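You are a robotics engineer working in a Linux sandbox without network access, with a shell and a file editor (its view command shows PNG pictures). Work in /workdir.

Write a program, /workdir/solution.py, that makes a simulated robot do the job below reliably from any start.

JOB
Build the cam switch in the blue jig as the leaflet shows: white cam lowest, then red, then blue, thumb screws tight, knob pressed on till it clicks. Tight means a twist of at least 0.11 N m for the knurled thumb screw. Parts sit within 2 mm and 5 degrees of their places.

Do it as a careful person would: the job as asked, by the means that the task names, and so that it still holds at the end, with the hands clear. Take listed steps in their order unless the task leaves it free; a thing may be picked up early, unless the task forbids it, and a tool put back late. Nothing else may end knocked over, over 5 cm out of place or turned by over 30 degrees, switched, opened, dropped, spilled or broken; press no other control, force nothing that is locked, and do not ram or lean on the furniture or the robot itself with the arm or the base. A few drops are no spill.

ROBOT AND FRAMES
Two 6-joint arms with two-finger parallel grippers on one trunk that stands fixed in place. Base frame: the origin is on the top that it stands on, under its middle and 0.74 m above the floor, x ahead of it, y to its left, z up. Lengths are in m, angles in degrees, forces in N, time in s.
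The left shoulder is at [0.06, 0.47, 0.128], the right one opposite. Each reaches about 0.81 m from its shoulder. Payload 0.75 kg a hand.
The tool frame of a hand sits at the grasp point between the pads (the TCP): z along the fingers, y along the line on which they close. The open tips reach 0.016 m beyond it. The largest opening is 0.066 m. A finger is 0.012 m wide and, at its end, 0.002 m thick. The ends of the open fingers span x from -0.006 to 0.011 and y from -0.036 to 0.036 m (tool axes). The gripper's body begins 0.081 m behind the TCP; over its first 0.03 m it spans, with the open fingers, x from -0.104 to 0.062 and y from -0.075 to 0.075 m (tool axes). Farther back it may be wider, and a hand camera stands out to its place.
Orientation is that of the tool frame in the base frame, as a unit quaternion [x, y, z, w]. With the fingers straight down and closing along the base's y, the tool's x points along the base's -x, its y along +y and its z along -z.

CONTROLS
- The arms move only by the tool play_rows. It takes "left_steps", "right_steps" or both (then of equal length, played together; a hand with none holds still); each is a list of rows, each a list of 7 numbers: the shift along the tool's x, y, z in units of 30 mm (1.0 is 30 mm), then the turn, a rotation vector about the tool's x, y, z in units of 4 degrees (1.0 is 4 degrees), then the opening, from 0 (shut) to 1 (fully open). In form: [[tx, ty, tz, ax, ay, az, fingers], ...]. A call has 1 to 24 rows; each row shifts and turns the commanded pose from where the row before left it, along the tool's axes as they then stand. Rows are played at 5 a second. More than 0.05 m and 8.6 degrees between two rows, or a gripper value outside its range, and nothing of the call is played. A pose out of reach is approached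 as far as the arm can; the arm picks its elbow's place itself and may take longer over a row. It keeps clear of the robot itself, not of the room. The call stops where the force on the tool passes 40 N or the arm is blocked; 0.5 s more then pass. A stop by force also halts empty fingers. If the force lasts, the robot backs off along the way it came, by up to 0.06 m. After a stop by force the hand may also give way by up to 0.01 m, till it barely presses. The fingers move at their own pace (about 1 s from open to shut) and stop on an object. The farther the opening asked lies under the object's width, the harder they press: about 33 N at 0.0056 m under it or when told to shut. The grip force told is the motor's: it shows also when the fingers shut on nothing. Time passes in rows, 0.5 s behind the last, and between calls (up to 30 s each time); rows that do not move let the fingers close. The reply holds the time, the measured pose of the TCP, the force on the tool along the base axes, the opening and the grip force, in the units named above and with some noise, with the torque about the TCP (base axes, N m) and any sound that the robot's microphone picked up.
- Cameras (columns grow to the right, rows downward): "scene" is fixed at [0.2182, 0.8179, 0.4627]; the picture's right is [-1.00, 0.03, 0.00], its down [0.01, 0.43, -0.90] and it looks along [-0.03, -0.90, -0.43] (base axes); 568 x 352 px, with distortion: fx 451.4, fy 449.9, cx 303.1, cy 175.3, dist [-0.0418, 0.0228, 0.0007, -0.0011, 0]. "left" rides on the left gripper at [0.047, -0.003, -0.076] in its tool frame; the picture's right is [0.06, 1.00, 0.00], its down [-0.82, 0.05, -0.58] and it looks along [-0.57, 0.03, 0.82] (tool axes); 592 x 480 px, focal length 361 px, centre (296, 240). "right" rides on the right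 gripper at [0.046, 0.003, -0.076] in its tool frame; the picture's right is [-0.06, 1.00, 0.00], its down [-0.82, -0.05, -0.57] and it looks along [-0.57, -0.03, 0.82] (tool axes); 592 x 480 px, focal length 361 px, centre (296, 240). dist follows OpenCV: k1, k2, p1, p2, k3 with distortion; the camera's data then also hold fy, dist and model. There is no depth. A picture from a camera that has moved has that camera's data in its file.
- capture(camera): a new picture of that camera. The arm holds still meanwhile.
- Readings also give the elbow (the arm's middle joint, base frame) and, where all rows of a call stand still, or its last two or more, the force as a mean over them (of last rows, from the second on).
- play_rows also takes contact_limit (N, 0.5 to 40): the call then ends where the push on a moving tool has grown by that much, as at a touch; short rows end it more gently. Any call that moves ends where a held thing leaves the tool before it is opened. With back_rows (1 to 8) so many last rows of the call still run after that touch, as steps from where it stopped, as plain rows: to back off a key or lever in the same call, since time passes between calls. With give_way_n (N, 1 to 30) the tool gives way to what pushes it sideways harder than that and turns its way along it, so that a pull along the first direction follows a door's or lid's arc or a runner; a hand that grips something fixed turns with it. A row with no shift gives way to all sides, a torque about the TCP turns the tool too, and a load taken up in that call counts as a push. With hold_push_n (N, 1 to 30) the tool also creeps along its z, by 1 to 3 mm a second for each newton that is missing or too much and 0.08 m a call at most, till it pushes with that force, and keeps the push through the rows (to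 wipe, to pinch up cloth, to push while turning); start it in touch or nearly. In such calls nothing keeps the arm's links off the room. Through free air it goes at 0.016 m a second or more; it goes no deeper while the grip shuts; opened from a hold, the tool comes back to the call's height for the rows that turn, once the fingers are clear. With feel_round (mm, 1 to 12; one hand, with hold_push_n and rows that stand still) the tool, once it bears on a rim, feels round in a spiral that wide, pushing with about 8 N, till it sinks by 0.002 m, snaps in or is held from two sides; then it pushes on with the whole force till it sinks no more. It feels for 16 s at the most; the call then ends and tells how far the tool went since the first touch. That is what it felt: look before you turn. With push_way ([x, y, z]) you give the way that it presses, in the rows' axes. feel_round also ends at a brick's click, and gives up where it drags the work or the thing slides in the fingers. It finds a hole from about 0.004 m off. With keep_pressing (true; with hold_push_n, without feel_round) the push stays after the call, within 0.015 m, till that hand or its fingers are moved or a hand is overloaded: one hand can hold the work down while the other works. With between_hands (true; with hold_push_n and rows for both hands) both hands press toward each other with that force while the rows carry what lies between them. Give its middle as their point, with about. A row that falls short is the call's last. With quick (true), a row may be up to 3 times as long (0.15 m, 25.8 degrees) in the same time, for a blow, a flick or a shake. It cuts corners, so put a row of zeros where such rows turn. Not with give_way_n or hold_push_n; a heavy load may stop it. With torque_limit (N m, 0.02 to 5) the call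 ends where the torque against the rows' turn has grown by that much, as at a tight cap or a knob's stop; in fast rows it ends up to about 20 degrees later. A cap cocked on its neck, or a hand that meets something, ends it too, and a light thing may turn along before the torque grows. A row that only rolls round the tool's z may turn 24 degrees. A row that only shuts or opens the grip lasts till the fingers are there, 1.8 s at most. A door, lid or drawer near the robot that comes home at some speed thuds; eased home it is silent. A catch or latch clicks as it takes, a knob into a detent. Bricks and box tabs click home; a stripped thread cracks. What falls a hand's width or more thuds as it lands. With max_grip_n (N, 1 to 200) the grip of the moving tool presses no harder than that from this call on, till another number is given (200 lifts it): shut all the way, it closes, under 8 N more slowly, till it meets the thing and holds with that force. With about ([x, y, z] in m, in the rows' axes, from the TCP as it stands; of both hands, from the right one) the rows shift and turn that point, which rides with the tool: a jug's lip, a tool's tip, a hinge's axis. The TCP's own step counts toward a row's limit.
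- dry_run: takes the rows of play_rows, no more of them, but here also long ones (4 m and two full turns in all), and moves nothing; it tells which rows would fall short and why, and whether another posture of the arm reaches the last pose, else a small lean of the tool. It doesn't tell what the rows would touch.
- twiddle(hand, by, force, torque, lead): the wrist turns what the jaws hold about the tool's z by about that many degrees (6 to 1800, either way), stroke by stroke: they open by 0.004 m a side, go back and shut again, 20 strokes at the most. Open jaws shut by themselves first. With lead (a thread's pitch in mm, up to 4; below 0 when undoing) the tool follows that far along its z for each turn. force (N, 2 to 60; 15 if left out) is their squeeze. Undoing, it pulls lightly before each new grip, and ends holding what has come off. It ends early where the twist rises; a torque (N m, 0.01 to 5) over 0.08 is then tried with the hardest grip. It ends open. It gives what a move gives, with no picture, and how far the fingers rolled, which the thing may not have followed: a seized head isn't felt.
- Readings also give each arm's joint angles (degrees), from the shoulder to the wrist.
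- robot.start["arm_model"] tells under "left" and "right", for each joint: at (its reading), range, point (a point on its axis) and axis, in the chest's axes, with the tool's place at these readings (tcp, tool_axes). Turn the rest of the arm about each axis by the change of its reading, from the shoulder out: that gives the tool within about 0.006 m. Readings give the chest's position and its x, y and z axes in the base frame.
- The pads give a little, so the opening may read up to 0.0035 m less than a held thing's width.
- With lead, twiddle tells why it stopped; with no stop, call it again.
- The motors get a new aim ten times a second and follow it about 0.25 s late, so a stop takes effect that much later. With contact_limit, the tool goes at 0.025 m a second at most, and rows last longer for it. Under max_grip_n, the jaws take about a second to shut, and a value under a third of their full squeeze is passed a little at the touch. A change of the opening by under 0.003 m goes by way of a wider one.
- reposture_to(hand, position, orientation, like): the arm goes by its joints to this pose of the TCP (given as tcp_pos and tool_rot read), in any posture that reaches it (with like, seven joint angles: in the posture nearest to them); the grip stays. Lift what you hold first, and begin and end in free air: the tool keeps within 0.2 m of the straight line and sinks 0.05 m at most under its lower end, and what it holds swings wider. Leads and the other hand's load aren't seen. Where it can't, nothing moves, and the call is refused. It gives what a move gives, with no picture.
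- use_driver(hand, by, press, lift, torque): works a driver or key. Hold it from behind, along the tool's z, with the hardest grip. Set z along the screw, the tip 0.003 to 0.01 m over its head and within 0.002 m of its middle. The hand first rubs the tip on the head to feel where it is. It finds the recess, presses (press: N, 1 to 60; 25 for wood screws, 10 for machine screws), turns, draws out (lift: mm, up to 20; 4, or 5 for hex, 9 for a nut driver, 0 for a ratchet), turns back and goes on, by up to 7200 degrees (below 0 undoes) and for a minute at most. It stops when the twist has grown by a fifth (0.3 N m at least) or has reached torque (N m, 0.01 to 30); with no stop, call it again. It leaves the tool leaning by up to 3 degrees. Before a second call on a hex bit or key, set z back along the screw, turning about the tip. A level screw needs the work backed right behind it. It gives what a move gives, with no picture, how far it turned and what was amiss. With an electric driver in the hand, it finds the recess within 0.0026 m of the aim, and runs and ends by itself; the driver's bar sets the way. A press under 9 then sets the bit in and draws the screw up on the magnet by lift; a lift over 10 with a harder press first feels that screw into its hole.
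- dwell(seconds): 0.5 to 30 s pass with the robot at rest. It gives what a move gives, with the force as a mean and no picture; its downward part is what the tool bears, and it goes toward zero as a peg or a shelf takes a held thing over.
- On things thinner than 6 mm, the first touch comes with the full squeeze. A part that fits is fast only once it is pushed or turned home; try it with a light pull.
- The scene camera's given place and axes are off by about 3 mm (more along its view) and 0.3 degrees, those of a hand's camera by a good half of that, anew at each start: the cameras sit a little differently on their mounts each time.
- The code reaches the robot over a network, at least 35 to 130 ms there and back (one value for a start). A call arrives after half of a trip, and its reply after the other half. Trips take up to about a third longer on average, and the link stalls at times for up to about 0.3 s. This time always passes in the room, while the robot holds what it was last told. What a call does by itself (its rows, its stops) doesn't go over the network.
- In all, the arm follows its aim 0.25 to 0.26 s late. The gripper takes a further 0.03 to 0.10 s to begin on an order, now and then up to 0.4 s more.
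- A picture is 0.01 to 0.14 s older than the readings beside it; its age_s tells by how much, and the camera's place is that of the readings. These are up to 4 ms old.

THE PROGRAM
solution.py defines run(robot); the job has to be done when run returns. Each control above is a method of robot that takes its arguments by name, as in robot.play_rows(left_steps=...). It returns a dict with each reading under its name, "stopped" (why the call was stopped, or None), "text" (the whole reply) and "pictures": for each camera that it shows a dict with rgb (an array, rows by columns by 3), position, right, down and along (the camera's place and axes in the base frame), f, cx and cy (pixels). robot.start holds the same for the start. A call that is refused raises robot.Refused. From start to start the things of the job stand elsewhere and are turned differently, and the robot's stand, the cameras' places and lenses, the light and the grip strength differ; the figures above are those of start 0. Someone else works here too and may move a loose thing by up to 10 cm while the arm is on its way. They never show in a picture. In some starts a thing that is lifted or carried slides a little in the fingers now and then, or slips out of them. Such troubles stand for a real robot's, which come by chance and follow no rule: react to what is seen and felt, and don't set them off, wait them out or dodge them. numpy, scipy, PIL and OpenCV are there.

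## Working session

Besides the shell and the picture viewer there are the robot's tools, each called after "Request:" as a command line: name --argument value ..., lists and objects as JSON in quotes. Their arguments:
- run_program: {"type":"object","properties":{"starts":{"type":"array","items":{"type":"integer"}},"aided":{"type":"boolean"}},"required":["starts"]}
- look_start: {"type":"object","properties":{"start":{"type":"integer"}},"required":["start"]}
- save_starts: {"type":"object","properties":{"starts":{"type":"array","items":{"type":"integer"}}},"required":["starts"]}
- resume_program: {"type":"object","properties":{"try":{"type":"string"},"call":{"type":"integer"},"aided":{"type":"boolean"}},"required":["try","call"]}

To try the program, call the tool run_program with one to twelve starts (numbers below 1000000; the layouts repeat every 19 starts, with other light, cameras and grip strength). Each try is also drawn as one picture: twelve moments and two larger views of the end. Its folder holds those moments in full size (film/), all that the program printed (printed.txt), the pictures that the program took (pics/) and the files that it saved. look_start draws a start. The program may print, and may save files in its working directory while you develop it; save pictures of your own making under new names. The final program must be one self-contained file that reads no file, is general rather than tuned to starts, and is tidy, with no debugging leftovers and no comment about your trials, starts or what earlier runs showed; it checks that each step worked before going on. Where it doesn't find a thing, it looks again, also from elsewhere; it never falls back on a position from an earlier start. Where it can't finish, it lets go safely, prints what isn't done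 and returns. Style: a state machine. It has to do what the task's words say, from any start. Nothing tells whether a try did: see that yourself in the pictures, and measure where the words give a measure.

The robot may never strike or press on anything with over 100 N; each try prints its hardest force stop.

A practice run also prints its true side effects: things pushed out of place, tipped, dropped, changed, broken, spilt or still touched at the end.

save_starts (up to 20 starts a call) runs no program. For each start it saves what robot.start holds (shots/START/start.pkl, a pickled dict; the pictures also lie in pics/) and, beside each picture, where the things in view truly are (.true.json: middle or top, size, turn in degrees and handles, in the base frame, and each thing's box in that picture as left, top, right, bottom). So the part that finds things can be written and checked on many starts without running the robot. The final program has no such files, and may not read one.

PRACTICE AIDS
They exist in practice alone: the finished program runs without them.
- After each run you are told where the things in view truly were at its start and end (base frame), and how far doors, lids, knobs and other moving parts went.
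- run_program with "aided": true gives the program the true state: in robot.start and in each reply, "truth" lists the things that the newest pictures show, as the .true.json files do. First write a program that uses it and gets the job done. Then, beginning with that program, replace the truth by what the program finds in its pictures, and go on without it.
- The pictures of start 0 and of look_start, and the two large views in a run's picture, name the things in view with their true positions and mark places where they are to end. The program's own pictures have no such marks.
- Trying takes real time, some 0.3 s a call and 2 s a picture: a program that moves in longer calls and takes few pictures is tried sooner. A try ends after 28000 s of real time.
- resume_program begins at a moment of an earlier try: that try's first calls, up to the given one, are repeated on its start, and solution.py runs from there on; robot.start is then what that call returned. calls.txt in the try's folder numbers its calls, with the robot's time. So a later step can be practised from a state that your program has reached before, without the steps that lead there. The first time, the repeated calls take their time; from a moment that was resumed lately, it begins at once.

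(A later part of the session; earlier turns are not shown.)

```bash
cd /workdir && cat src/parts.py src/find.py
```

```text
# ---------------------------------------------------------------- the parts (mm; z from the underside)

SIDES = (1, -1)
CORNERS = [(a, b) for a in SIDES for b in SIDES]


def slab(top, bottom=0.0):
    """A square layer of the switch with its two screw holes."""
    body = Block(box(29, 29, 3.1), [(bottom, 0.6), (bottom + 0.6, 0), (top - 0.5, 0), (top, 0.5)], faint=(0,))
    return [body] + [Block(oval(3.15), [(bottom, 0), (top - 1, 0), (top, -1)], (21 * s, 21 * s), hole=True, faint=(0,))
                     for s in SIDES]


def pins(top):
    return [Block(oval(3.75), [(top, 0), (top + 2.9, 0), (top + 5, 1.55)], (21 * s, -21 * s)) for s in SIDES]


def well(radius, top):
    return [Block(oval(radius), [(3, 0), (top - 0.6, 0), (top, -0.6)], hole=True),
            Block(oval(7.85), [(0, 0), (3, 0)], hole=True, faint=(0,))]


def tang(top):
    return Block(box(6, 3.5), [(top - 10.2, 0), (top - 2, 0), (top, 1.2)])


def mark(outline, height, at=(0, 0)):
    return Block(outline, [(height, 0)], at)


def cam(turn):
    return [Block(oval(12.1, 9.9, turn), [(0, 0), (14, 0)]), tang(25)]


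def star_outline():
    angles = np.arange(16) * np.pi / 8
    return np.c_[np.cos(angles), np.sin(angles)] * np.tile([13.75, 11.25], 8)[:, None]


SHAPES = {name: Shape(blocks) for name, blocks in {
    'jig': [Block(box(64.1, 42.05, 5), [(0, 0.6), (0.6, 0), (16, 0)], faint=(0,)),
            Block(box(50, 39, 6), [(16, 0), (22, 0)]),
            Block(box(40.45, 29.45, (0, 0, 9.3, 0)), [(16, 0), (20.5, 0), (22, -1.5)], hole=True)]
    + [Block(oval(4.4), [(16, 0), (17.5, 0)], (57.1 * a, 30.1 * b)) for a, b in CORNERS]
    + [mark(oval(2.05), 22, (45.7 * a, 18.1 * b)) for a, b in CORNERS],
    'foot': [Block(box(40, 29, (1.5, 1.5, 9.1, 1.5)), [(0, 1), (1.2, 0), (6.7, 0)], faint=(0,)),
             Block(box(29, 29, 3.1), [(6.7, 0), (17.5, 0), (18, 0.5)]), mark(oval(10.1), 18), tang(28.3)]
    + slab(18, 6.7)[1:] + pins(18) + [mark(oval(2.75), 8, (34.6 * s, 0)) for s in SIDES],
    'deck': slab(18) + pins(18) + well(12.95, 18)
    + [Block(box(5.3, 12.3), [(3.2, 0), (17.2, 0), (18, -0.8)], (21 * s, 0), hole=True) for s in SIDES],
    'housing': slab(14) + pins(14) + well(15, 14) + [mark(box(0.65, 11), 14, (17.7 * s, 0)) for s in SIDES],
    'plate': slab(9) + [Block(oval(7.5), [(0, 0), (9, 0)], hole=True)]
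    + [Block(oval(2.6), [(9, 0), (12.3, 0), (13.8, 1.3)], (14 * s, 0)) for s in SIDES],
    'bridge': [Block(box(5.05, 12.05), [(0, 0), (12, 0)])]
    + [mark(box(3.7, 11.6), 12.6)] + [mark(oval(2), 13.6, (0, 8.15 * s)) for s in SIDES],
    'white cam': cam(0),
    'red cam': cam(60),
    'blue cam': cam(120),
    'star wheel': [Block(star_outline(), [(0, 0), (10.1, 0)], core=Block(oval(11.25), [(0, 0), (10.1, 0)])),
                   Block(oval(6.95), [(10.1, 0), (28.4, 0), (29.2, 0.8)]), tang(39.2)],
    'dial ring': [Block(oval(20.5), [(0, 0.6), (0.6, 0), (8.8, 0)], faint=(0,)),
                  Block(oval(7.7), [(0, 0), (8.8, 0)], hole=True)]
    + [mark(box(2.7, 0.6), 8.8, (16.25 * s, 0)) for s in SIDES]
    + [mark(oval(radius), 8.8, (0, 16 * s)) for s in SIDES for radius in (1.8, 2.7)],
    'knob': [Block(oval(12.4), [(0, 0), (11, 0)]), Block(box(6.2, 20, 3.6), [(11.8, 0), (26.2, 0), (27, 0.8)]),
             mark(box(1, 18.6), 27)],
    'holder': [Block(box(40.2, 31, 3), [(0, 0), (2, 0)], faint=(0,)), Block(box(40.1, 17.9, 4), [(2, 0), (45, 0)])]
    + [mark(oval(3.5), 45, (24 * s, 0)) for s in SIDES] + [mark(oval(3.75), 2.5, (0, 24.5 * s)) for s in SIDES],
    'screw': [Block(oval(2.3), [(0, 0), (86, 0)]), mark(oval(2.35), 14), Block(oval(7.6), [(86, 0), (101.8, 0)])],
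    'screw head': [Block(oval(7.5), [(86.4, 0), (101.6, 0)])],
}.items()}


class Fingers:
    """The outline of both fingers in the tool's frame, as the hand's camera sees it."""
    OUTLINE = np.array([(-22.9, 5.85, -42.1), (-1.74, 0, 16.4), (7.97, 0.55, 17.9), (13.54, 15.1, -11.8)])

    def __init__(self, opening):
        self.lines = np.array([(self.OUTLINE + (0, opening / 2, 0)) * (1, s, 1) for s in SIDES])
        pieces = [(a, b, int(np.linalg.norm(b - a))) for line in self.lines for a, b in zip(line, line[1:])]
        self.points = np.vstack([np.linspace(a, b, 2 * n + 1)[1::2] for a, b, n in pieces])
        self.tangents = np.vstack([np.tile(unit(b - a), (n, 1)) for a, b, n in pieces])
        self.weights = np.ones(len(self.points))

    def facing(self, eye):
        return np.arange(len(self.points))

    def mask(self, picture, place):
        """Marks the pixels that the fingers cover."""
        covered = np.zeros(picture.free.shape, np.uint8)
        for (root, heel, tip, back), side in zip(self.lines, SIDES):
            root, knee = root + (root - heel) * 0.15, back + (back - tip) * 0.68
            corners = [root, heel, tip, knee, knee + (0, 90 * side, 0), root + (0, 130 * side, 0)]
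            cv2.fillPoly(covered, [np.round(picture.project(carry(place, corners))).astype(np.int32)], 1)
        picture.free = cv2.dilate(covered, np.ones((7, 7), np.uint8)) == 0

# ---------------------------------------------------------------- finding things on the table

Kind = namedtuple('Kind', 'count colour radius height period')
KINDS = {
    'jig': Kind(1, 'blue', 45, 16, 360),
    'holder': Kind(1, 'dark', 32, 25, 180),
    'deck': Kind(3, 'grey', 32, 14, 180),
    'plate': Kind(1, 'grey', 32, 8, 180),
    'foot': Kind(1, 'dark', 34, 14, 360),
    'housing': Kind(1, 'dark', 32, 12, 180),
    'dial ring': Kind(1, 'yellow', 21, 7, 180),
    'knob': Kind(1, 'red', 17, 16, 180),
    'star wheel': Kind(1, 'brass', 14, 8, 180),
    'red cam': Kind(1, 'red', 13, 11, 180),
    'blue cam': Kind(1, 'blue', 13, 11, 180),
    'white cam': Kind(1, 'pale', 13, 11, 180),
    'bridge': Kind(6, 'coppered', 11, 9, 180),
    'screw': Kind(2, 'pale', 9, 9, 180),
}
LARGE = [name for name, kind in KINDS.items() if kind.radius > 30]
SMALL = [name for name in KINDS if name not in LARGE + ['screw']]
LOOSE = np.array([9, 9, 9, 0.06, 0.06, 0.1])
LYING = np.array([6, 6, 2, 0.012, 0.012, 0.15])


class View(Picture):
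    """A hand camera's picture, with the arm's state when it was taken."""

    def __init__(self, data, model, joints, mount, opening):
        super().__init__(data)
        self.model, self.joints, self.mount = model, joints, mount
        Fingers(opening).mask(self, inverse(mount))
        self.colours = self.sort_colours()

    def camera(self):
        return self.model.tool(self.joints) @ self.mount

    def place(self, in_world):
        return inverse(self.camera()) @ in_world

    def faces(self, in_world):
        """Whether a place is near enough and within the picture."""
        point = self.place(in_world)[:3, 3]
        return 20 < point[2] < 420 and bool(self.shows(self.project(point)))

    def sort_colours(self):
        """Masks of the parts' colours, measured against the table's green."""
        level = np.log(cv2.GaussianBlur(self.tone, (0, 0), 0.8) + 5)
        tint = np.dstack([level[..., 0] - level[..., 1], level[..., 2] - level[..., 1], level[..., 1]])
        green = self.free & (np.hypot(tint[..., 0] + 0.18, tint[..., 1] + 0.12) < 0.11)
        table = np.median(tint[green], 0) if green.sum() > 3000 else (-0.17, -0.12, 4.9)
        red, blue, light = np.moveaxis(tint - table, 2, 0)
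        solid = np.hypot(red, blue) > 0.1
        neutral = solid & (np.hypot(red - 0.17, blue - 0.13) < 0.14)
        colours = {'table': ~solid, 'red': (red > 0.6) & (blue > -0.15), 'blue': (blue > 0.27) & (red < 0.1),
                   'yellow': (blue < -0.5) & (red < 0.5), 'brass': (blue < -0.15) & (red < 0.45),
                   'grey': neutral & (light > -0.4), 'pale': neutral & (light > -0.9), 'dark': neutral & (light < 0.1),
                   'copper': (red > 0.3) & (blue < 0.05), 'glare': (light > 0.25) | ((light > 0.1) & (blue < 0))}
        colours['coppered'] = solid & ~colours['blue'] & (red < 0.95) & (colours['copper'] | (np.abs(light) > 0.3))
        return colours

    def silhouette(self, shape, place, grown=0):
        covered = np.zeros(self.free.shape, np.uint8)
        points = carry(place, shape.points)
        if points[:, 2].min() > 5:
            hull = cv2.convexHull(np.round(self.project(points)).astype(np.int32))
            cv2.fillConvexPoly(covered, hull, 1)
            if grown:
                cv2.polylines(covered, [hull], True, 1, 2 * grown)
        return covered > 0


def seeds_of(view, kind, taken):
    """Places on the table where a patch of a part's colour and size stands out."""
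    camera, cell = view.camera(), 2.0
    corner = camera[:2, 3] + 110 * unit(camera[:2, 2]) - 300
    grid = np.stack(np.meshgrid(np.arange(300), np.arange(300)), -1) * cell + corner
    seen = carry(inverse(camera), np.dstack([grid, np.full((300, 300), kind.height)]))
    pixels = view.project(seen)
    valid = (view.shows(pixels) & (seen[..., 2] > 20)).astype(np.float32)
    patch = view.sample((view.colours[kind.colour] & ~taken).astype(np.float32), pixels) * valid
    inner, outer = (cv2.GaussianBlur(patch, (0, 0), k * kind.radius / cell) for k in (0.55, 1.1))
    table = view.sample(view.colours['table'].astype(np.float32), pixels) * valid
    green, shown = (cv2.GaussianBlur(layer, (0, 0), 1.4 * kind.radius / cell) for layer in (table, valid))
    contrast = (inner - outer) * (seen[..., 2] < 420) * (green > 0.4 * shown)
    peaks = (contrast > 0.1) & (contrast == cv2.dilate(contrast, np.ones((kind.radius,) * 2)))
    return grid[peaks][np.argsort(-contrast[peaks])]


def best_fit(view, name, guesses, radius, spread, blockers=()):
    """Fits a part from the most promising of some guessed poses."""
    members = [(SHAPES[name], np.eye(4))]
    depth = max(guesses[0][2, 3], 50)
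    tries = sorted((slide(view, members, guess, int(radius * view.focal / depth) + 2, blockers) + (guess,)
                    for guess in guesses), key=lambda tried: -tried[0])
    fit, guess = max(((fit_edges(view, members, guess, spread, blockers, (6, 3, 2), start), guess)
                      for _, start, guess in tries[:3]), key=lambda tried: tried[0].score)
    return polished(view, members, guess, spread, fit, blockers) if name in LARGE and 0.5 < fit.score < 0.8 else fit


def shows_copper(view, place):
    """Whether a bridge's copper top shows where this pose has it."""
    pixels = view.project(carry(place, list(product(np.linspace(-2.8, 2.8, 7), np.linspace(-5, 5, 9), [12.8]))))
    return view.sample((view.colours['copper'] | view.colours['glare']).astype(np.float32), pixels).mean() > 0.7


def merit(view, name, fit, taken):
    """How surely a fit is that part: by its edges, its colour, the table round it and how much of it shows."""
    shape, kind = SHAPES[name], KINDS[name]
    facing = shape.facing(inverse(fit.place)[:3, 3])
    inside = view.silhouette(shape, fit.place) & view.free
    around = view.silhouette(shape, fit.place, 7) & ~view.silhouette(shape, fit.place, 2) & view.free & ~taken
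    if fit.score < 0.6 or fit.count < 0.65 * shape.weights[facing].sum() or inside.sum() < 60 or around.sum() < 30:
        return 0.0
    table = view.colours['table']
    if (view.colours[kind.colour] & ~taken)[inside].mean() < 0.3 or table[inside].mean() > 0.5 or table[around].mean() < 0.45:
        return 0.0
    if name == 'bridge' and (not shows_copper(view, fit.place) or fit.score < 0.72 and table[around].mean() < 0.58):
        return 0.0
    return (fit.score - 0.5) * fit.count


def search(view, names, spread, taken, blockers=(), known=()):
    """Every part of these names in a view, as (name, fit, merit); marks the pixels that they take."""
    found = []
    for name in names:
        kind = KINDS[name]
        turns = np.radians(np.arange(0, kind.period, 10 if kind.radius > 20 else 15))
        groups = [[view.place(upright((*seed, 0), turn)) for turn in turns]
                  for seed in seeds_of(view, kind, taken)[:kind.count + 5]]
        groups += [[view.place(place)] for other, place in known if other == name and view.faces(place)]
        for guesses in groups:
            fit = best_fit(view, name, guesses, 0.5 * kind.radius, spread, blockers)
            found.append((merit(view, name, fit, taken), name, fit))
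    kept = []
    for score, name, fit in sorted(found, key=lambda entry: -entry[0]):
        body = view.silhouette(SHAPES[name], fit.place)
        if score and taken[body].mean() < 0.4:
            taken |= body
            kept.append((name, fit, score))
    return kept


def tipped_screw(view, place, before, trust):
    """Tips a held screw toward or from the camera till its light threaded end lies on the picture's."""
    front = unit(inverse(place)[:3, 3] * (1, 1, 0))
    side = np.cross(Z, front)
    across = np.array([(0, -4.2), (2, -1.1), (2.3, 0), (2, 1.1), (0, 4.2)]) @ (front, side)
    points = np.r_[np.linspace(34, 16, 7), np.linspace(12, 2, 5), -2.5, -4.5][:, None, None] * Z + across
    places = np.array([place @ pose(94 * Z, rotation_of(side * tip)) @ pose(-94 * Z) for tip in np.radians(np.arange(-7, 7.1, 0.125))])
    level = np.log(view.sample(view.tone, np.array([view.project(carry(tried, points)) for tried in places])) + 10)
    tone = np.concatenate([level.mean(-1, keepdims=True), 3 * (level - level.mean(-1, keepdims=True))], -1)
    shank, thread = tone[:, :7, 1:4].mean(2), tone[:, 7:12, 1:4].mean(2)
    usual = thread.mean(1, keepdims=True)

    def contrast(first, second, pool=np.mean):
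        return np.log(pool(np.linalg.norm(first - second, axis=-1), 1) + 0.08)

    scores = (contrast(thread[:, :2].mean(1, keepdims=True), shank[:, -1:])
              + contrast(thread[:, -2:].mean(1, keepdims=True), tone[:, 12:, 1:4].mean(1))
              + contrast(usual, tone[:, 9:12, ::4].reshape(len(places), -1, 4)) / 2
              - contrast(shank[:, 1:], shank[:, :-1], np.max) - contrast(thread, usual)
              - 4 * np.maximum(0, shank[:, -1, 0] - usual[:, 0, 0] - 0.1)
              - 3 * np.maximum(0, np.linalg.norm(usual[:, 0, 1:], axis=1) - 0.35))
    shifts = (places - before)[:, :3, 3] @ place[:3, :3] @ front
    return places[np.argmax(scores + trust * np.exp(-np.square(shifts / 0.8)))]
```

```bash
cd /workdir && cat src/bench.py src/room.py
```

```text
# ---------------------------------------------------------------- what is known of the workbench

Step = namedtuple('Step', 'name seat mouth')
STEPS = [Step('foot', (0, 0, 16), 6)]
for base, cam_name in ((34, 'white cam'), (52, 'red cam'), (70, 'blue cam')):
    STEPS += [Step('deck', (0, 0, base), 10.3), Step('bridge', (21, 0, base + 3.2), 14.8),
              Step('bridge', (-21, 0, base + 3.2), 14.8), Step(cam_name, (0, 0, base + 3), 15)]
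STEPS += [Step('housing', (0, 0, 88), 10.3), Step('star wheel', (0, 0, 91), 11), Step('plate', (0, 0, 102), 28.3),
          Step('screw', (21, 21, 25), 86), Step('screw', (-21, -21, 25), 86),
          Step('dial ring', (0, 0, 111), 19.3), Step('knob', (0, 0, 120.2), 10)]
HALF_TURN = upright((0, 0, 0), np.pi)


class Thing:
    """A loose part: its pose, and how much the pictures speak for each name. One astray lies toppled or askew."""

    def __init__(self, name, place, astray=False):
        self.name, self.pose, self.astray, self.votes, self.misses = name, place, astray, {}, 0

    @property
    def in_holder(self):
        return self.name == 'screw' and not self.astray

    @property
    def on_table(self):
        return self.name != 'screw' and not self.astray

    def vote(self, name, place, weight):
        self.votes[name] = self.votes.get(name, 0) + weight
        self.name = max(self.votes, key=self.votes.get)
        if name == self.name:
            self.pose, self.misses = place, 0

    def ousts(self, other, other_shown):
        """Two things cannot lie in one place: of one name the one seen last counts, else the one seen best."""
        room = sum(SHAPES[thing.name].high[:2].min() for thing in (self, other)) - 4
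        if other is self or not (self.on_table and other.on_table) or math.dist(self.pose[:2, 3], other.pose[:2, 3]) > room:
            return False
        return not other_shown if other.name == self.name else self.votes[self.name] > other.votes[other.name]


def key_evidence(view, name, place):
    """How much better the cut corner shows where this pose has it than at the other end."""
    members, sides = [(SHAPES[name], np.eye(4))], []
    for turned in (place, place @ HALF_TURN):
        points, tangents, _ = visible_edges(view, members, turned)
        apart = cKDTree(SHAPES[name].points).query(points * (-1, -1, 1))[0] > 1.2
        if apart.any():
            offsets, strengths = view.crossings(*edge_normals(view, turned, points[apart], tangents[apart]), 3)
            sides.append(((np.minimum(1, strengths / 5) * np.exp(-0.5 * (offsets / 1.2) ** 2)).max(1) - 0.5).sum())
        else:
            sides.append(0.0)
    note('keyed', name, np.array(sides) / 100)  #dev
    return sides[0] - sides[1]


def keyed(view, name, fit):
    """Turns a fit by half a turn if its cut corner shows at the other end."""
    if key_evidence(view, name, fit.place) >= 0:
        return fit
    return fit_edges(view, [(SHAPES[name], np.eye(4))], fit.place @ HALF_TURN, LOOSE, (), (3, 2))


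class Bench:
    """The jig with what is built in it, and the loose parts round it."""

    def __init__(self, models):
        self.calibration, self.ground = Calibration(models), Ground()
        self.things, self.built = [], []

    @property
    def jig(self):
        return self.calibration.jig

    def members(self):
        return [(SHAPES['jig'], np.eye(4))] + [(SHAPES[name], place) for name, place in self.built]

    def wanted(self, name):
        return sum(step.name == name for step in STEPS[len(self.built):])

    def named(self, name):
        """The likeliest things of a name, no more than are still loose."""
        found = [thing for thing in self.things if thing.name == name and thing.misses < 2]
        return sorted(found, key=lambda thing: (not thing.astray, -thing.votes[name]))[:self.wanted(name) or 1]

    def lacks(self, name):
        return len(self.named(name)) < self.wanted(name)

    def expect(self, name, place, astray=False):
        """Notes a thing that should be at a place."""
        self.things.append(Thing(name, place, astray))
        self.things[-1].vote(name, place, 1)

    def note_fallen(self, name, place):
        """Notes a part that lies astray, and forgets whatever it had been taken for."""
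        likely = [there for _, there in self.scene()]
        self.things = [thing for thing in self.things
                       if math.dist(thing.pose[:2, 3], place[:2, 3]) > 25 or any(thing.pose is there for there in likely)]
        self.expect(name, place, True)

    def stack(self):
        return [] if self.jig is None else [('jig', self.jig)] + [(name, self.jig @ place) for name, place in self.built]

    def scene(self, without=None):
        """The names and poses of all that is known, but for things that are one too many of their name."""
        names = [name for name in KINDS if name == 'holder' or self.wanted(name)]
        return self.stack() + [(name, thing.pose) for name in names for thing in self.named(name) if thing is not without]

    def obstacles(self, without=None, near=None):
        placed = [(thing.name, thing.pose) for thing in self.things if thing is not without] + self.stack()
        return [obstacle for name, place in placed if near is None or math.dist(place[:2, 3], near[:2, 3]) < 220
                for obstacle in obstacles_of(name, place, without is not None and without.astray)]

    def supports(self, point):
        """The tops, each with its radius, of the things that a part falling near a point may have landed on."""
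        stack = self.stack()
        layers = [entry for entry in stack if entry[0] in LARGE]
        loose = [entry for entry in self.scene()[len(stack):] if entry[0] != 'screw']
        return [(pose((*place[:2, 3], place[2, 3] + KINDS[name].height + 4)), SHAPES[name].high[0] + 5)
                for name, place in layers[:1] + layers[1:][-1:] + loose
                if math.dist(place[:2, 3], point[:2]) < SHAPES[name].high[0] + 65]

    def find_jig(self, views):
        """Finds the jig in any of these views, and lets those that agree with the best one teach the arms."""
        found = [(merit, view, keyed(view, 'jig', fit)) for view in views
                 for _, fit, merit in search(view, ['jig'], LOOSE, np.zeros_like(view.free))]
        for _, view, fit in sorted(found, key=lambda entry: -entry[0]):
            off = np.zeros(6) if self.jig is None else gap(self.jig, view.camera() @ fit.place)
            if np.linalg.norm(off[:3]) < 50 and np.linalg.norm(off[3:]) < 0.25:
                self.calibration.learn(view, fit, True)
        self.calibration.solve(4)

    def find_empty_jig(self, view):
        """Looks for the jig where it should be, allowing for an arm that is not yet known well."""
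        guesses = [view.place(self.jig @ upright((0, 0, 0), turn)) for turn in np.radians([0, 3, -3, 6, -6])]
        fit = best_fit(view, 'jig', guesses, 35, LOOSE)
        note_fit(view, 'stack', self.members(), fit, (), gap(guesses[0], fit.place))  #dev
        if fit.score < 0.72 or fit.count < 700:
            return False
        self.calibration.learn(view, fit, True)
        self.calibration.solve(4)
        return True

    def find_stack(self, view, blockers=()):
        """The fit of the jig and the parts in it; a good one also teaches the arm."""
        members, guess, spread = self.members(), view.place(self.jig), np.array([3, 3, 2, 0.012, 0.012, 0.02])
        fit = fit_edges(view, members, guess, spread, blockers, (5, 3, 2))
        for radius in (5, 20):
            start = slide(view, members, guess, int(radius * view.focal / np.linalg.norm(guess[:3, 3])), blockers)[1]
            other = fit_edges(view, members, guess, spread * (1 if radius == 5 else 3), blockers, (6, 3, 2), start)
            fit = other if other.score > fit.score + 0.004 * radius and other.count > 10 * radius else fit
            if fit.score > 0.55:
                break
        note_fit(view, 'stack', members, fit, blockers, gap(guess, fit.place))  #dev
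        if fit.score > 0.5 and fit.count > 120:
            self.calibration.learn(view, fit, True)
            self.calibration.solve(1)
        return fit

    def find_top(self, view, stack, blockers):
        """The jig's pose as the front plate has it: the layers under it have some play."""
        members = self.members()
        top = [(SHAPES[name], place) for name, place in self.built if name in ('star wheel', 'plate', 'dial ring')]
        blockers = list(blockers) + [(shape, stack.place @ place) for shape, place in members if shape is SHAPES['screw']]
        fit = best_of(fit_edges(view, top, stack.place, np.array([1.5, 1.5, 0.3, 0.002, 0.002, 0.04]), blockers, (6, 3, 2),
                                stack.place @ upright((0, 0, 0), turn)) for turn in (0, 0.04, -0.04))
        note_fit(view, 'top', top, fit, blockers, gap(stack.place, fit.place))  #dev
        return fit if fit.score > 0.5 and fit.count > 60 else stack

    def take_in(self, view, spread=LYING):
        """Brings the list of loose things up to date with a view; returns those it showed, with their fits."""
        blockers = [(shape, view.place(self.jig @ place)) for shape, place in self.members()]
        blockers += [(SHAPES[thing.name], view.place(thing.pose)) for thing in self.things if not thing.on_table]
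        taken = np.zeros_like(view.free)
        for shape, place in blockers:
            taken |= view.silhouette(shape, place, 3)
        known = [(thing.name, thing.pose) for thing in self.things if thing.on_table]
        found = search(view, [name for name in LARGE if name != 'jig'], spread, taken, blockers, known)
        for name, fit, _ in found:
            self.calibration.learn(view, fit)
        self.calibration.solve(1)
        blockers += [(SHAPES[name], fit.place) for name, fit, _ in found]
        found += search(view, SMALL, LYING, taken, blockers, known)
        shown = {}
        for name, fit, merit in found:
            fit = keyed(view, name, fit) if name == 'foot' else fit
            note_fit(view, name, [(SHAPES[name], np.eye(4))], fit, blockers[:0], merit)  #dev
            place = view.camera() @ fit.place
            near = [thing for thing in self.things if thing.on_table and thing not in shown
                    and np.linalg.norm((thing.pose - place)[:2, 3]) < 16]
            if not near:
                self.things.append(Thing(name, place))
            thing = near[0] if near else self.things[-1]
            thing.vote(name, levelled(place), merit)
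            if thing.name == name:
                shown[thing] = fit
        self.things = [thing for thing in self.things if (thing in shown or not self.is_gone(view, thing))
                       and not any(other.ousts(thing, thing in shown) for other in self.things if other in shown or thing in shown)]
        for thing in self.things:
            if thing.in_holder:
                thing.pose = min(self.holes(), key=lambda hole: math.dist(hole[:3, 3], thing.pose[:3, 3]), default=thing.pose)
        self.ground.add(view, taken)
        return shown

    @staticmethod
    def is_gone(view, thing):
        """Whether a view shows bare table where a thing was."""
        place = view.place(thing.pose)
        body = view.silhouette(SHAPES[thing.name], place, 3)
        if thing.in_holder or body.sum() < 150 or not view.shows(view.project(carry(place, SHAPES[thing.name].points))).all():
            return False
        return view.colours['table'][body].mean() > 0.93

    def holes(self):
        """Where the screws stand in the holder, which is bolted down."""
        return [holder.pose @ pose((24 * side, 0, 3)) for holder, side in product(self.named('holder'), SIDES)]

    def add_screws(self, view=None):
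        """Notes a screw in each hole of the holder; given a view, only where that shows one."""
        for hole in self.holes():
            self.things = [thing for thing in self.things if not (thing.in_holder and thing.misses > 1)]
            known = any(thing.in_holder and math.dist(thing.pose[:3, 3], hole[:3, 3]) < 15 for thing in self.things)
            if not known and (view is None or view.faces(hole @ pose(94 * Z)) and self.find_screw(view, hole).score > 0.6):
                self.expect('screw', hole)

    def find_screw(self, view, hole):
        """The fit of a screw that stands, perhaps leaning, in a hole of the holder."""
        holder = self.named('holder')[0]
        stand = best_fit(view, 'holder', [view.place(holder.pose)], 8, LYING)
        guess = (stand.place if stand.score > 0.5 else view.place(holder.pose)) @ inverse(holder.pose) @ hole
        fit = best_fit(view, 'screw head', [guess], 8, np.array([3, 3, 0.3, 1e-3, 1e-3, 1e-3]))
        note_fit(view, 'screw', [(SHAPES['screw head'], np.eye(4))], fit, (), gap(guess, fit.place))  #dev
        lean = np.cross(Z, gap(guess, fit.place)[:3]) / 73
        fit.place = fit.place @ pose((0, 0, 94), rotation_of(lean)) @ pose((0, 0, -94))
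        return fit

# ---------------------------------------------------------------- room for the hand

Grip = namedtuple('Grip', 'heading width tips leeway skew cost')
Hold = namedtuple('Hold', 'cost width span taking keeping makeshift')
TANG = [Grip(0, 7, 16.5, 4, 13, 0), Grip(90, 12, 16.5, 3, 0, 6)]
GRIPS = {
    'foot': [Grip(0, 58, 9, 10, 0, 0), Grip(90, 58, 9.5, 10, 0, 4)],
    'deck': [Grip(0, 58, 6, 10, 0, 0), Grip(90, 58, 6, 10, 0, 4)],
    'housing': [Grip(0, 58, 4, 10, 0, 0), Grip(90, 58, 4, 10, 0, 4)],
    'plate': [Grip(0, 58, 2.5, 10, 0, 0), Grip(90, 58, 2.5, 10, 0, 4)],
    'bridge': [Grip(0, 24, 6, 3.5, 0, 0), Grip(90, 10, 6, 9, 28, 4)],
    'white cam': TANG, 'red cam': TANG, 'blue cam': TANG,
    'star wheel': [Grip(0, 7, 31, 4, 13, 0), Grip(90, 12, 31, 3, 0, 6)],
    'dial ring': [Grip(heading, 41, 2.5, 0, 0, 0) for heading in range(0, 180, 15)],
    'knob': [Grip(90, 12.4, 14.5, 9, 25, 0), Grip(0, 40, 14.5, 0, 0, 8)],
    'screw': [Grip(heading, 15.6, 90, 0, 0, 0) for heading in range(0, 180, 30)],
}
ROUND = ('white cam', 'red cam', 'blue cam', 'star wheel', 'dial ring', 'screw')
PAD_MIDDLE = 3.0


@lru_cache(maxsize=64)
def hand_points(opening):
    """Points on the outside of the fingers, the gripper's body and its cameras, in the tool's frame."""
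    points, levels = [], (-60, -35, TIP)
    for z in np.linspace(TIP, -76, 20):
        x0, x1, y0, y1 = (np.interp(z, levels, ends) for ends in ((-30, -20, -3), (28, 20, 9), (4, 4, 0), (24, 22, 2)))
        points += [(x, s * (opening / 2 + y), z) for x in np.linspace(x0, x1, 4) for y in (y0, y1) for s in SIDES]
    for x0, x1, half, z in ((-25, 24, 76, -81), (30, 62, 10, -75), (-109, -60, 22, -93), (-109, -60, 22, -137)):
        points += [(x, y, z) for x in np.linspace(x0, x1, 6) for y in np.linspace(-half, half, half // 5 + 1)]
    return np.array(points)


def holding_at(point, heading, tilt, lean=0):
    """The tool's pose with the ends of its pads at a point."""
    tool = nudged(hanging(point, np.radians(heading)), [0, 0, 0, np.radians(lean), 0, 0])
    return nudged(tool, [0, 0, 0, 0, np.radians(tilt), 0]) @ pose((-PAD_MIDDLE, 0, 4 - TIP))


def pad_point(grip, heading, offset, tilt):
    """Where the pads' ends are when the fingertips reach down as far as the grip asks."""
    height = grip.tips + 4 * np.cos(np.radians(tilt)) + max(0.0, 6 * abs(np.sin(np.radians(tilt))) - 1.2)
    return carry(upright((0, 0, 0), np.radians(heading)), (-offset, 0, height))


def span_of(name, tool):
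    """How wide a part is between the fingers."""
    x, y, z = carry(inverse(tool), SHAPES[name].points).T
    return 2 * np.abs(y[(z < TIP + 1) & (np.abs(x - PAD_MIDDLE) < 7 + 0.3 * (TIP - z))]).max(initial=0)


@lru_cache(maxsize=None)
def holds_for(name):
    """Ways to hold a part. A skew one squares it as the fingers shut; a makeshift one only serves to move it."""
    holds = []
    for grip, flip in product(GRIPS[name], (0, 180)):
        heading, offsets = grip.heading + flip, sorted({0, grip.leeway, -grip.leeway})
        ways = [(offset, 0, 8 * bool(offset)) for offset in offsets]
        ways += [(0, side * grip.skew * share, 8 + 10 * share) for side in SIDES for share in (0.5, 1) if grip.skew * share > 10]
        for (offset, skew, cost), tilt in product(ways, (0, 8, -8, 15, -15, 30, -30, -45)[:7 if name in LARGE else 8]):
            point = pad_point(grip, heading, offset, tilt)
            holds.append(Hold(grip.cost + cost + abs(tilt) / 2, grip.width, grip.width + abs(skew) / 5,
                              holding_at(point, heading + skew, tilt), holding_at(point, heading, tilt), False))
        if grip.width < 30 and name != 'screw':
            skews = np.linspace(-1, 1, 5) * (grip.skew + 15)
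            for offset, skew, tilt, lean in product(offsets, skews, range(-42, 31, 7), (0, 8, -8, 15, -15)):
                tool = holding_at(pad_point(grip, heading, offset, tilt), heading + skew, tilt, lean)
                cost = 40 + 2 * bool(offset) + 4 * abs(skew) / skews[-1] + abs(tilt) / 10 + abs(lean) / 4
                holds.append(Hold(cost, grip.width, span_of(name, tool), tool, tool, True))
    return holds


def over_table(tool, opening):
    """The hand's room over the table; its far parts need more, since the wrist may be some degrees off."""
    points = hand_points(round(opening))
    return (carry(tool, points)[:, 2] - 0.12 * np.hypot(points[:, 0] - PAD_MIDDLE, points[:, 2] - TIP)).min()


def resting(name, tool, lay):
    """How a part held by this tool is set down: as nearly upright as the hand's room allows, else as it lay."""
    back = turn_between(tool[:3, 2], -Z)
    places = (lying(name, rotation_of(share * back)) for share in np.linspace(0, 1, 61))
    place = next((place for place in places if over_table(place @ tool, 40) > 0), None)
    hopeless = place is None or name == 'screw' and tip_of(lay) > 10 or tip_of(place) > max(33, tip_of(lay) - 60)
    return lying(name, lay[:3, :3]) if hopeless else place


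def rescue_holds(name, place):
    """Ways to take a part that lies toppled or askew. Only a screw goes straight to its seat: it cannot be stood up."""
    shape, axis, holds = SHAPES[name], place[:3, 2], []
    headings = np.radians(range(0, 180, 30 if name in ROUND else 90))
    closings = [(0, place[:3, :3] @ (np.cos(heading), np.sin(heading), 0)) for heading in headings if name != 'screw']
    closings += [(0 if name in ROUND else 10, unit(np.cross(Z, axis)))] * (tip_of(place) > 10)
    skews = (0,) if name in LARGE else (0, 15, -15)
    for (cost, closing), flip, skew, tilt in product(closings, SIDES, skews, (0, 15, -15, 25, 35, -30, -42, -48)):
        lean, point = -math.degrees(math.asin(flip * closing[2])), carry(place, CORES[name] * Z)
        reach = 4 * np.cos(np.radians(tilt)) + 6 * abs(np.sin(np.radians(tilt)))
        point[2] = max(point[2], carry(place, shape.corners)[:, 2].min() + reach + 1.5)
        pick = holding_at(point, math.degrees(math.atan2(-flip * closing[0], flip * closing[1])) + skew, tilt, lean)
        tool = inverse(place) @ pick
        span = 2 * np.abs(carry(inverse(tool), shape.corners)[:, 1]).max()
        if abs(lean) > 22 or span > 62 or over_table(pick, min(span + 12, FULL_OPENING)) < 0:
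            continue
        cost += abs(skew) / 2 + abs(lean) / 2 + abs(tilt) / 10 - 100
        if name == 'screw' and not skew and tilt < 0 and tool[2, 2] < -0.68:
            holds.append(Hold(cost, GRIPS[name][0].width, span, tool, tool, False))
        else:
            holds.append(Hold(cost + 8 * (tilt < -20) + tip_of(resting(name, tool, place)) / 2, span, span, tool, tool, True))
    return holds


class Obstacle:
    """An upright box, with rounded corners, from the table up."""

    def __init__(self, place, half, top, corner=0.0):
        self.back, self.half, self.top, self.corner = inverse(levelled(place)), np.array(half), top, corner

    def beside(self, points):
        out = np.abs(carry(self.back, points)[..., :2]) - self.half + self.corner
        return np.linalg.norm(np.maximum(out, 0), axis=-1) + np.minimum(out.max(-1), 0) - self.corner

    def distance(self, points):
        side, over = self.beside(points), points[..., 2] - self.top
        return (np.hypot(np.maximum(side, 0), np.maximum(over, 0)) + np.minimum(np.maximum(side, over), 0)).min(-1)

    def rise(self, points, margin):
        """How far the points must be raised to pass over it."""
        return float(np.max(self.top + margin - points[self.beside(points) < margin, 2], initial=-1e3))


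class Pole:
    """The mast's pole, which leans back."""
    FOOT, AXIS, RADIUS = np.array([32.5, 0, 0]), unit(np.array([-0.35, 0, 1])), 19

    def distance(self, points):
        return np.linalg.norm(np.cross(points - self.FOOT, self.AXIS), axis=-1).min(-1) - self.RADIUS


def obstacles_of(name, place, closely=False):
    """The room that a thing takes, roughly or block by block."""
    shape = SHAPES[name]
    if closely or tip_of(place) > 10:
        blocks = [carry(place, block.rings.reshape(-1, 3)) for block in shape.blocks]
        boxes = [cv2.minAreaRect(points[:, :2].astype(np.float32)) for points in blocks]
        return [Obstacle(upright((*middle, 0), np.radians(turn)), np.array(size) / 2, points[:, 2].max(), 2)
                for points, (middle, size, turn) in zip(blocks, boxes)]
    if name == 'holder':
        return [Obstacle(place, shape.high[:2], 2.5, 3), Obstacle(place, (40.1, 17.9), 45, 4)]
    if name == 'screw':
        return [Obstacle(place @ pose((0, 0, 94)), (8, 8), place[2, 3] + 102, 8)]
    if name in ROUND:
        radius = shape.high[:2].max()
        return [Obstacle(place, (radius, radius), place[2, 3] + shape.high[2], radius)]
    return [Obstacle(place, shape.high[:2], place[2, 3] + shape.high[2], 5 if name == 'jig' else 2)]


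class Ground:
    """Where the pictures showed bare table; whatever covers the rest, such as the leaflet, is given room."""
    CELL, CORNER = 5.0, np.array([-350.0, -700.0])

    def __init__(self):
        self.grid = np.stack(np.meshgrid(np.arange(200), np.arange(280)), -1) * self.CELL + self.CORNER
        self.green, self.covered = np.zeros((2, 280, 200), bool)
        self.depth = np.zeros((280, 200), np.float32)

    def add(self, view, taken):
        seen = carry(inverse(view.camera()), np.dstack([self.grid, np.zeros((280, 200))]))
        pixels = view.project(seen)
        shown = view.shows(pixels) & (seen[..., 2] > 20)
        table, known = (view.sample(mask.astype(np.uint8), pixels) > 0 for mask in (view.colours['table'], taken))
        self.green |= shown & table
        self.covered |= shown & ~table & ~known
        strange = cv2.morphologyEx((self.covered & ~self.green).astype(np.uint8), cv2.MORPH_OPEN, np.ones((15, 15)))
        self.depth = cv2.distanceTransform(cv2.dilate(strange, np.ones((5, 5))), cv2.DIST_L2, 3) * self.CELL

    def is_bare(self, point):
        column, row = np.round((point[:2] - self.CORNER) / self.CELL).astype(int)
        return self.green[row - 8:row + 9, column - 8:column + 9].mean() > 0.95

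    def intrusion(self, points):
        """How far points reach over covered table, allowing for a stand that leans back."""
        cells = np.clip(np.round((points[..., :2] - self.CORNER) / self.CELL).astype(int), 0, (199, 279))
        return (self.depth[cells[..., 1], cells[..., 0]] - 0.25 * points[..., 2]).max(-1, initial=0)


BODY = [Pole()] + [Obstacle(pose((x, y, 0)), (radius, radius), top, radius) for x, y, radius, top in (
    (0, 0, 52, 52), (0, 0, 31, 98), (60, 470, 70, 200), (60, -470, 70, 200))]
TABLE = Obstacle(np.eye(4), (2000, 2000), 0)
OPEN_HAND = hand_points(FULL_OPENING)


def clearance(points, obstacles):
    return np.min([obstacle.distance(points) for obstacle in obstacles], 0, initial=999)


def detour(poses, ground, margin):
    """The poses shifted sideways, so that on the way the hand keeps off the robot's body and the covered table."""
    way = (poses[-1] - poses[0])[:3, 3] * (1, 1, 0)
    offsets = np.arange(-9, 10)
    shifts = np.outer(12 * offsets, np.cross(Z, unit(way)) if np.linalg.norm(way) > 30 else X)
    hands = np.array([carry(place, OPEN_HAND[::3]) for place in poses[1:]])[:, None] + shifts[:, None]
    costs = np.maximum(0, margin - clearance(hands, BODY)) + 2 * ground.intrusion(hands) + 0.1 * np.abs(offsets)
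    total, sources = np.where(offsets == 0, 0, np.inf), []
    for row in costs:
        options = total + 3 * (offsets[:, None] - offsets) ** 2
        sources.append(options.argmin(1))
        total = options.min(1) + row
    chosen = [len(offsets) // 2]
    for source in sources[::-1]:
        chosen.insert(0, source[chosen[0]])
    return [pose(shifts[k]) @ place for k, place in zip(chosen, poses)]


def routes(arm, goal, points, obstacles, ground):
    """Ever wider ways, as joint angles, that take the hand round the mast and over the obstacles to a pose."""
    start, first, last = arm.tool(), arm.joints(), arm.model.joints(goal)
    if last is None:
        return
    way = (goal - start)[:3, 3]
    shares = np.linspace(0, 1, int(max(np.linalg.norm(way) / 23, abs(last[5] - first[5]) / 0.13)) + 3)
    turns = [arm.model.tool(first + (last - first) * share)[:3, :3] for share in shares]
    spokes = [complex(*(end[:2, 3] - arm.model.shoulder[:2])) for end in (start, goal)]
    swing = (abs(spokes[0]) + (abs(spokes[1]) - abs(spokes[0])) * shares) * np.exp(
        1j * (np.angle(spokes[0]) + np.angle(spokes[1] / spokes[0]) * shares))
    track = np.c_[swing.real, swing.imag, start[2, 3] + way[2] * shares] + arm.model.shoulder * (1, 1, 0)
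    for margin in (22, 45, 80):
        poses = detour([pose(point, turn) for point, turn in zip(track, turns)], ground, margin)
        heights = np.array([place[2, 3] + max(obstacle.rise(carry(place, points), 16) for obstacle in obstacles + [TABLE])
                            for place in poses])
        heights = np.maximum(heights, min(start[2, 3], goal[2, 3]))
        heights[[0, -1]] = np.maximum(heights[[0, -1]], (start[2, 3], goal[2, 3]))
        apart = np.linalg.norm([[(a - b)[:2, 3] for a in poses] for b in poses], axis=2)
        heights = (heights - 0.8 * np.maximum(apart - 30, 0)).max(1)
        for place, height in zip(poses, heights):
            place[2, 3] = height
        corner = poses[:1] * 2 * int(heights[0] > start[2, 3] + 8)
        path = [arm.model.joints(place) for place in corner + poses[1:] + poses[-1:] * int(heights[-1] > goal[2, 3] + 8)]
        yield [joints for joints in path if joints is not None] + [last]
```

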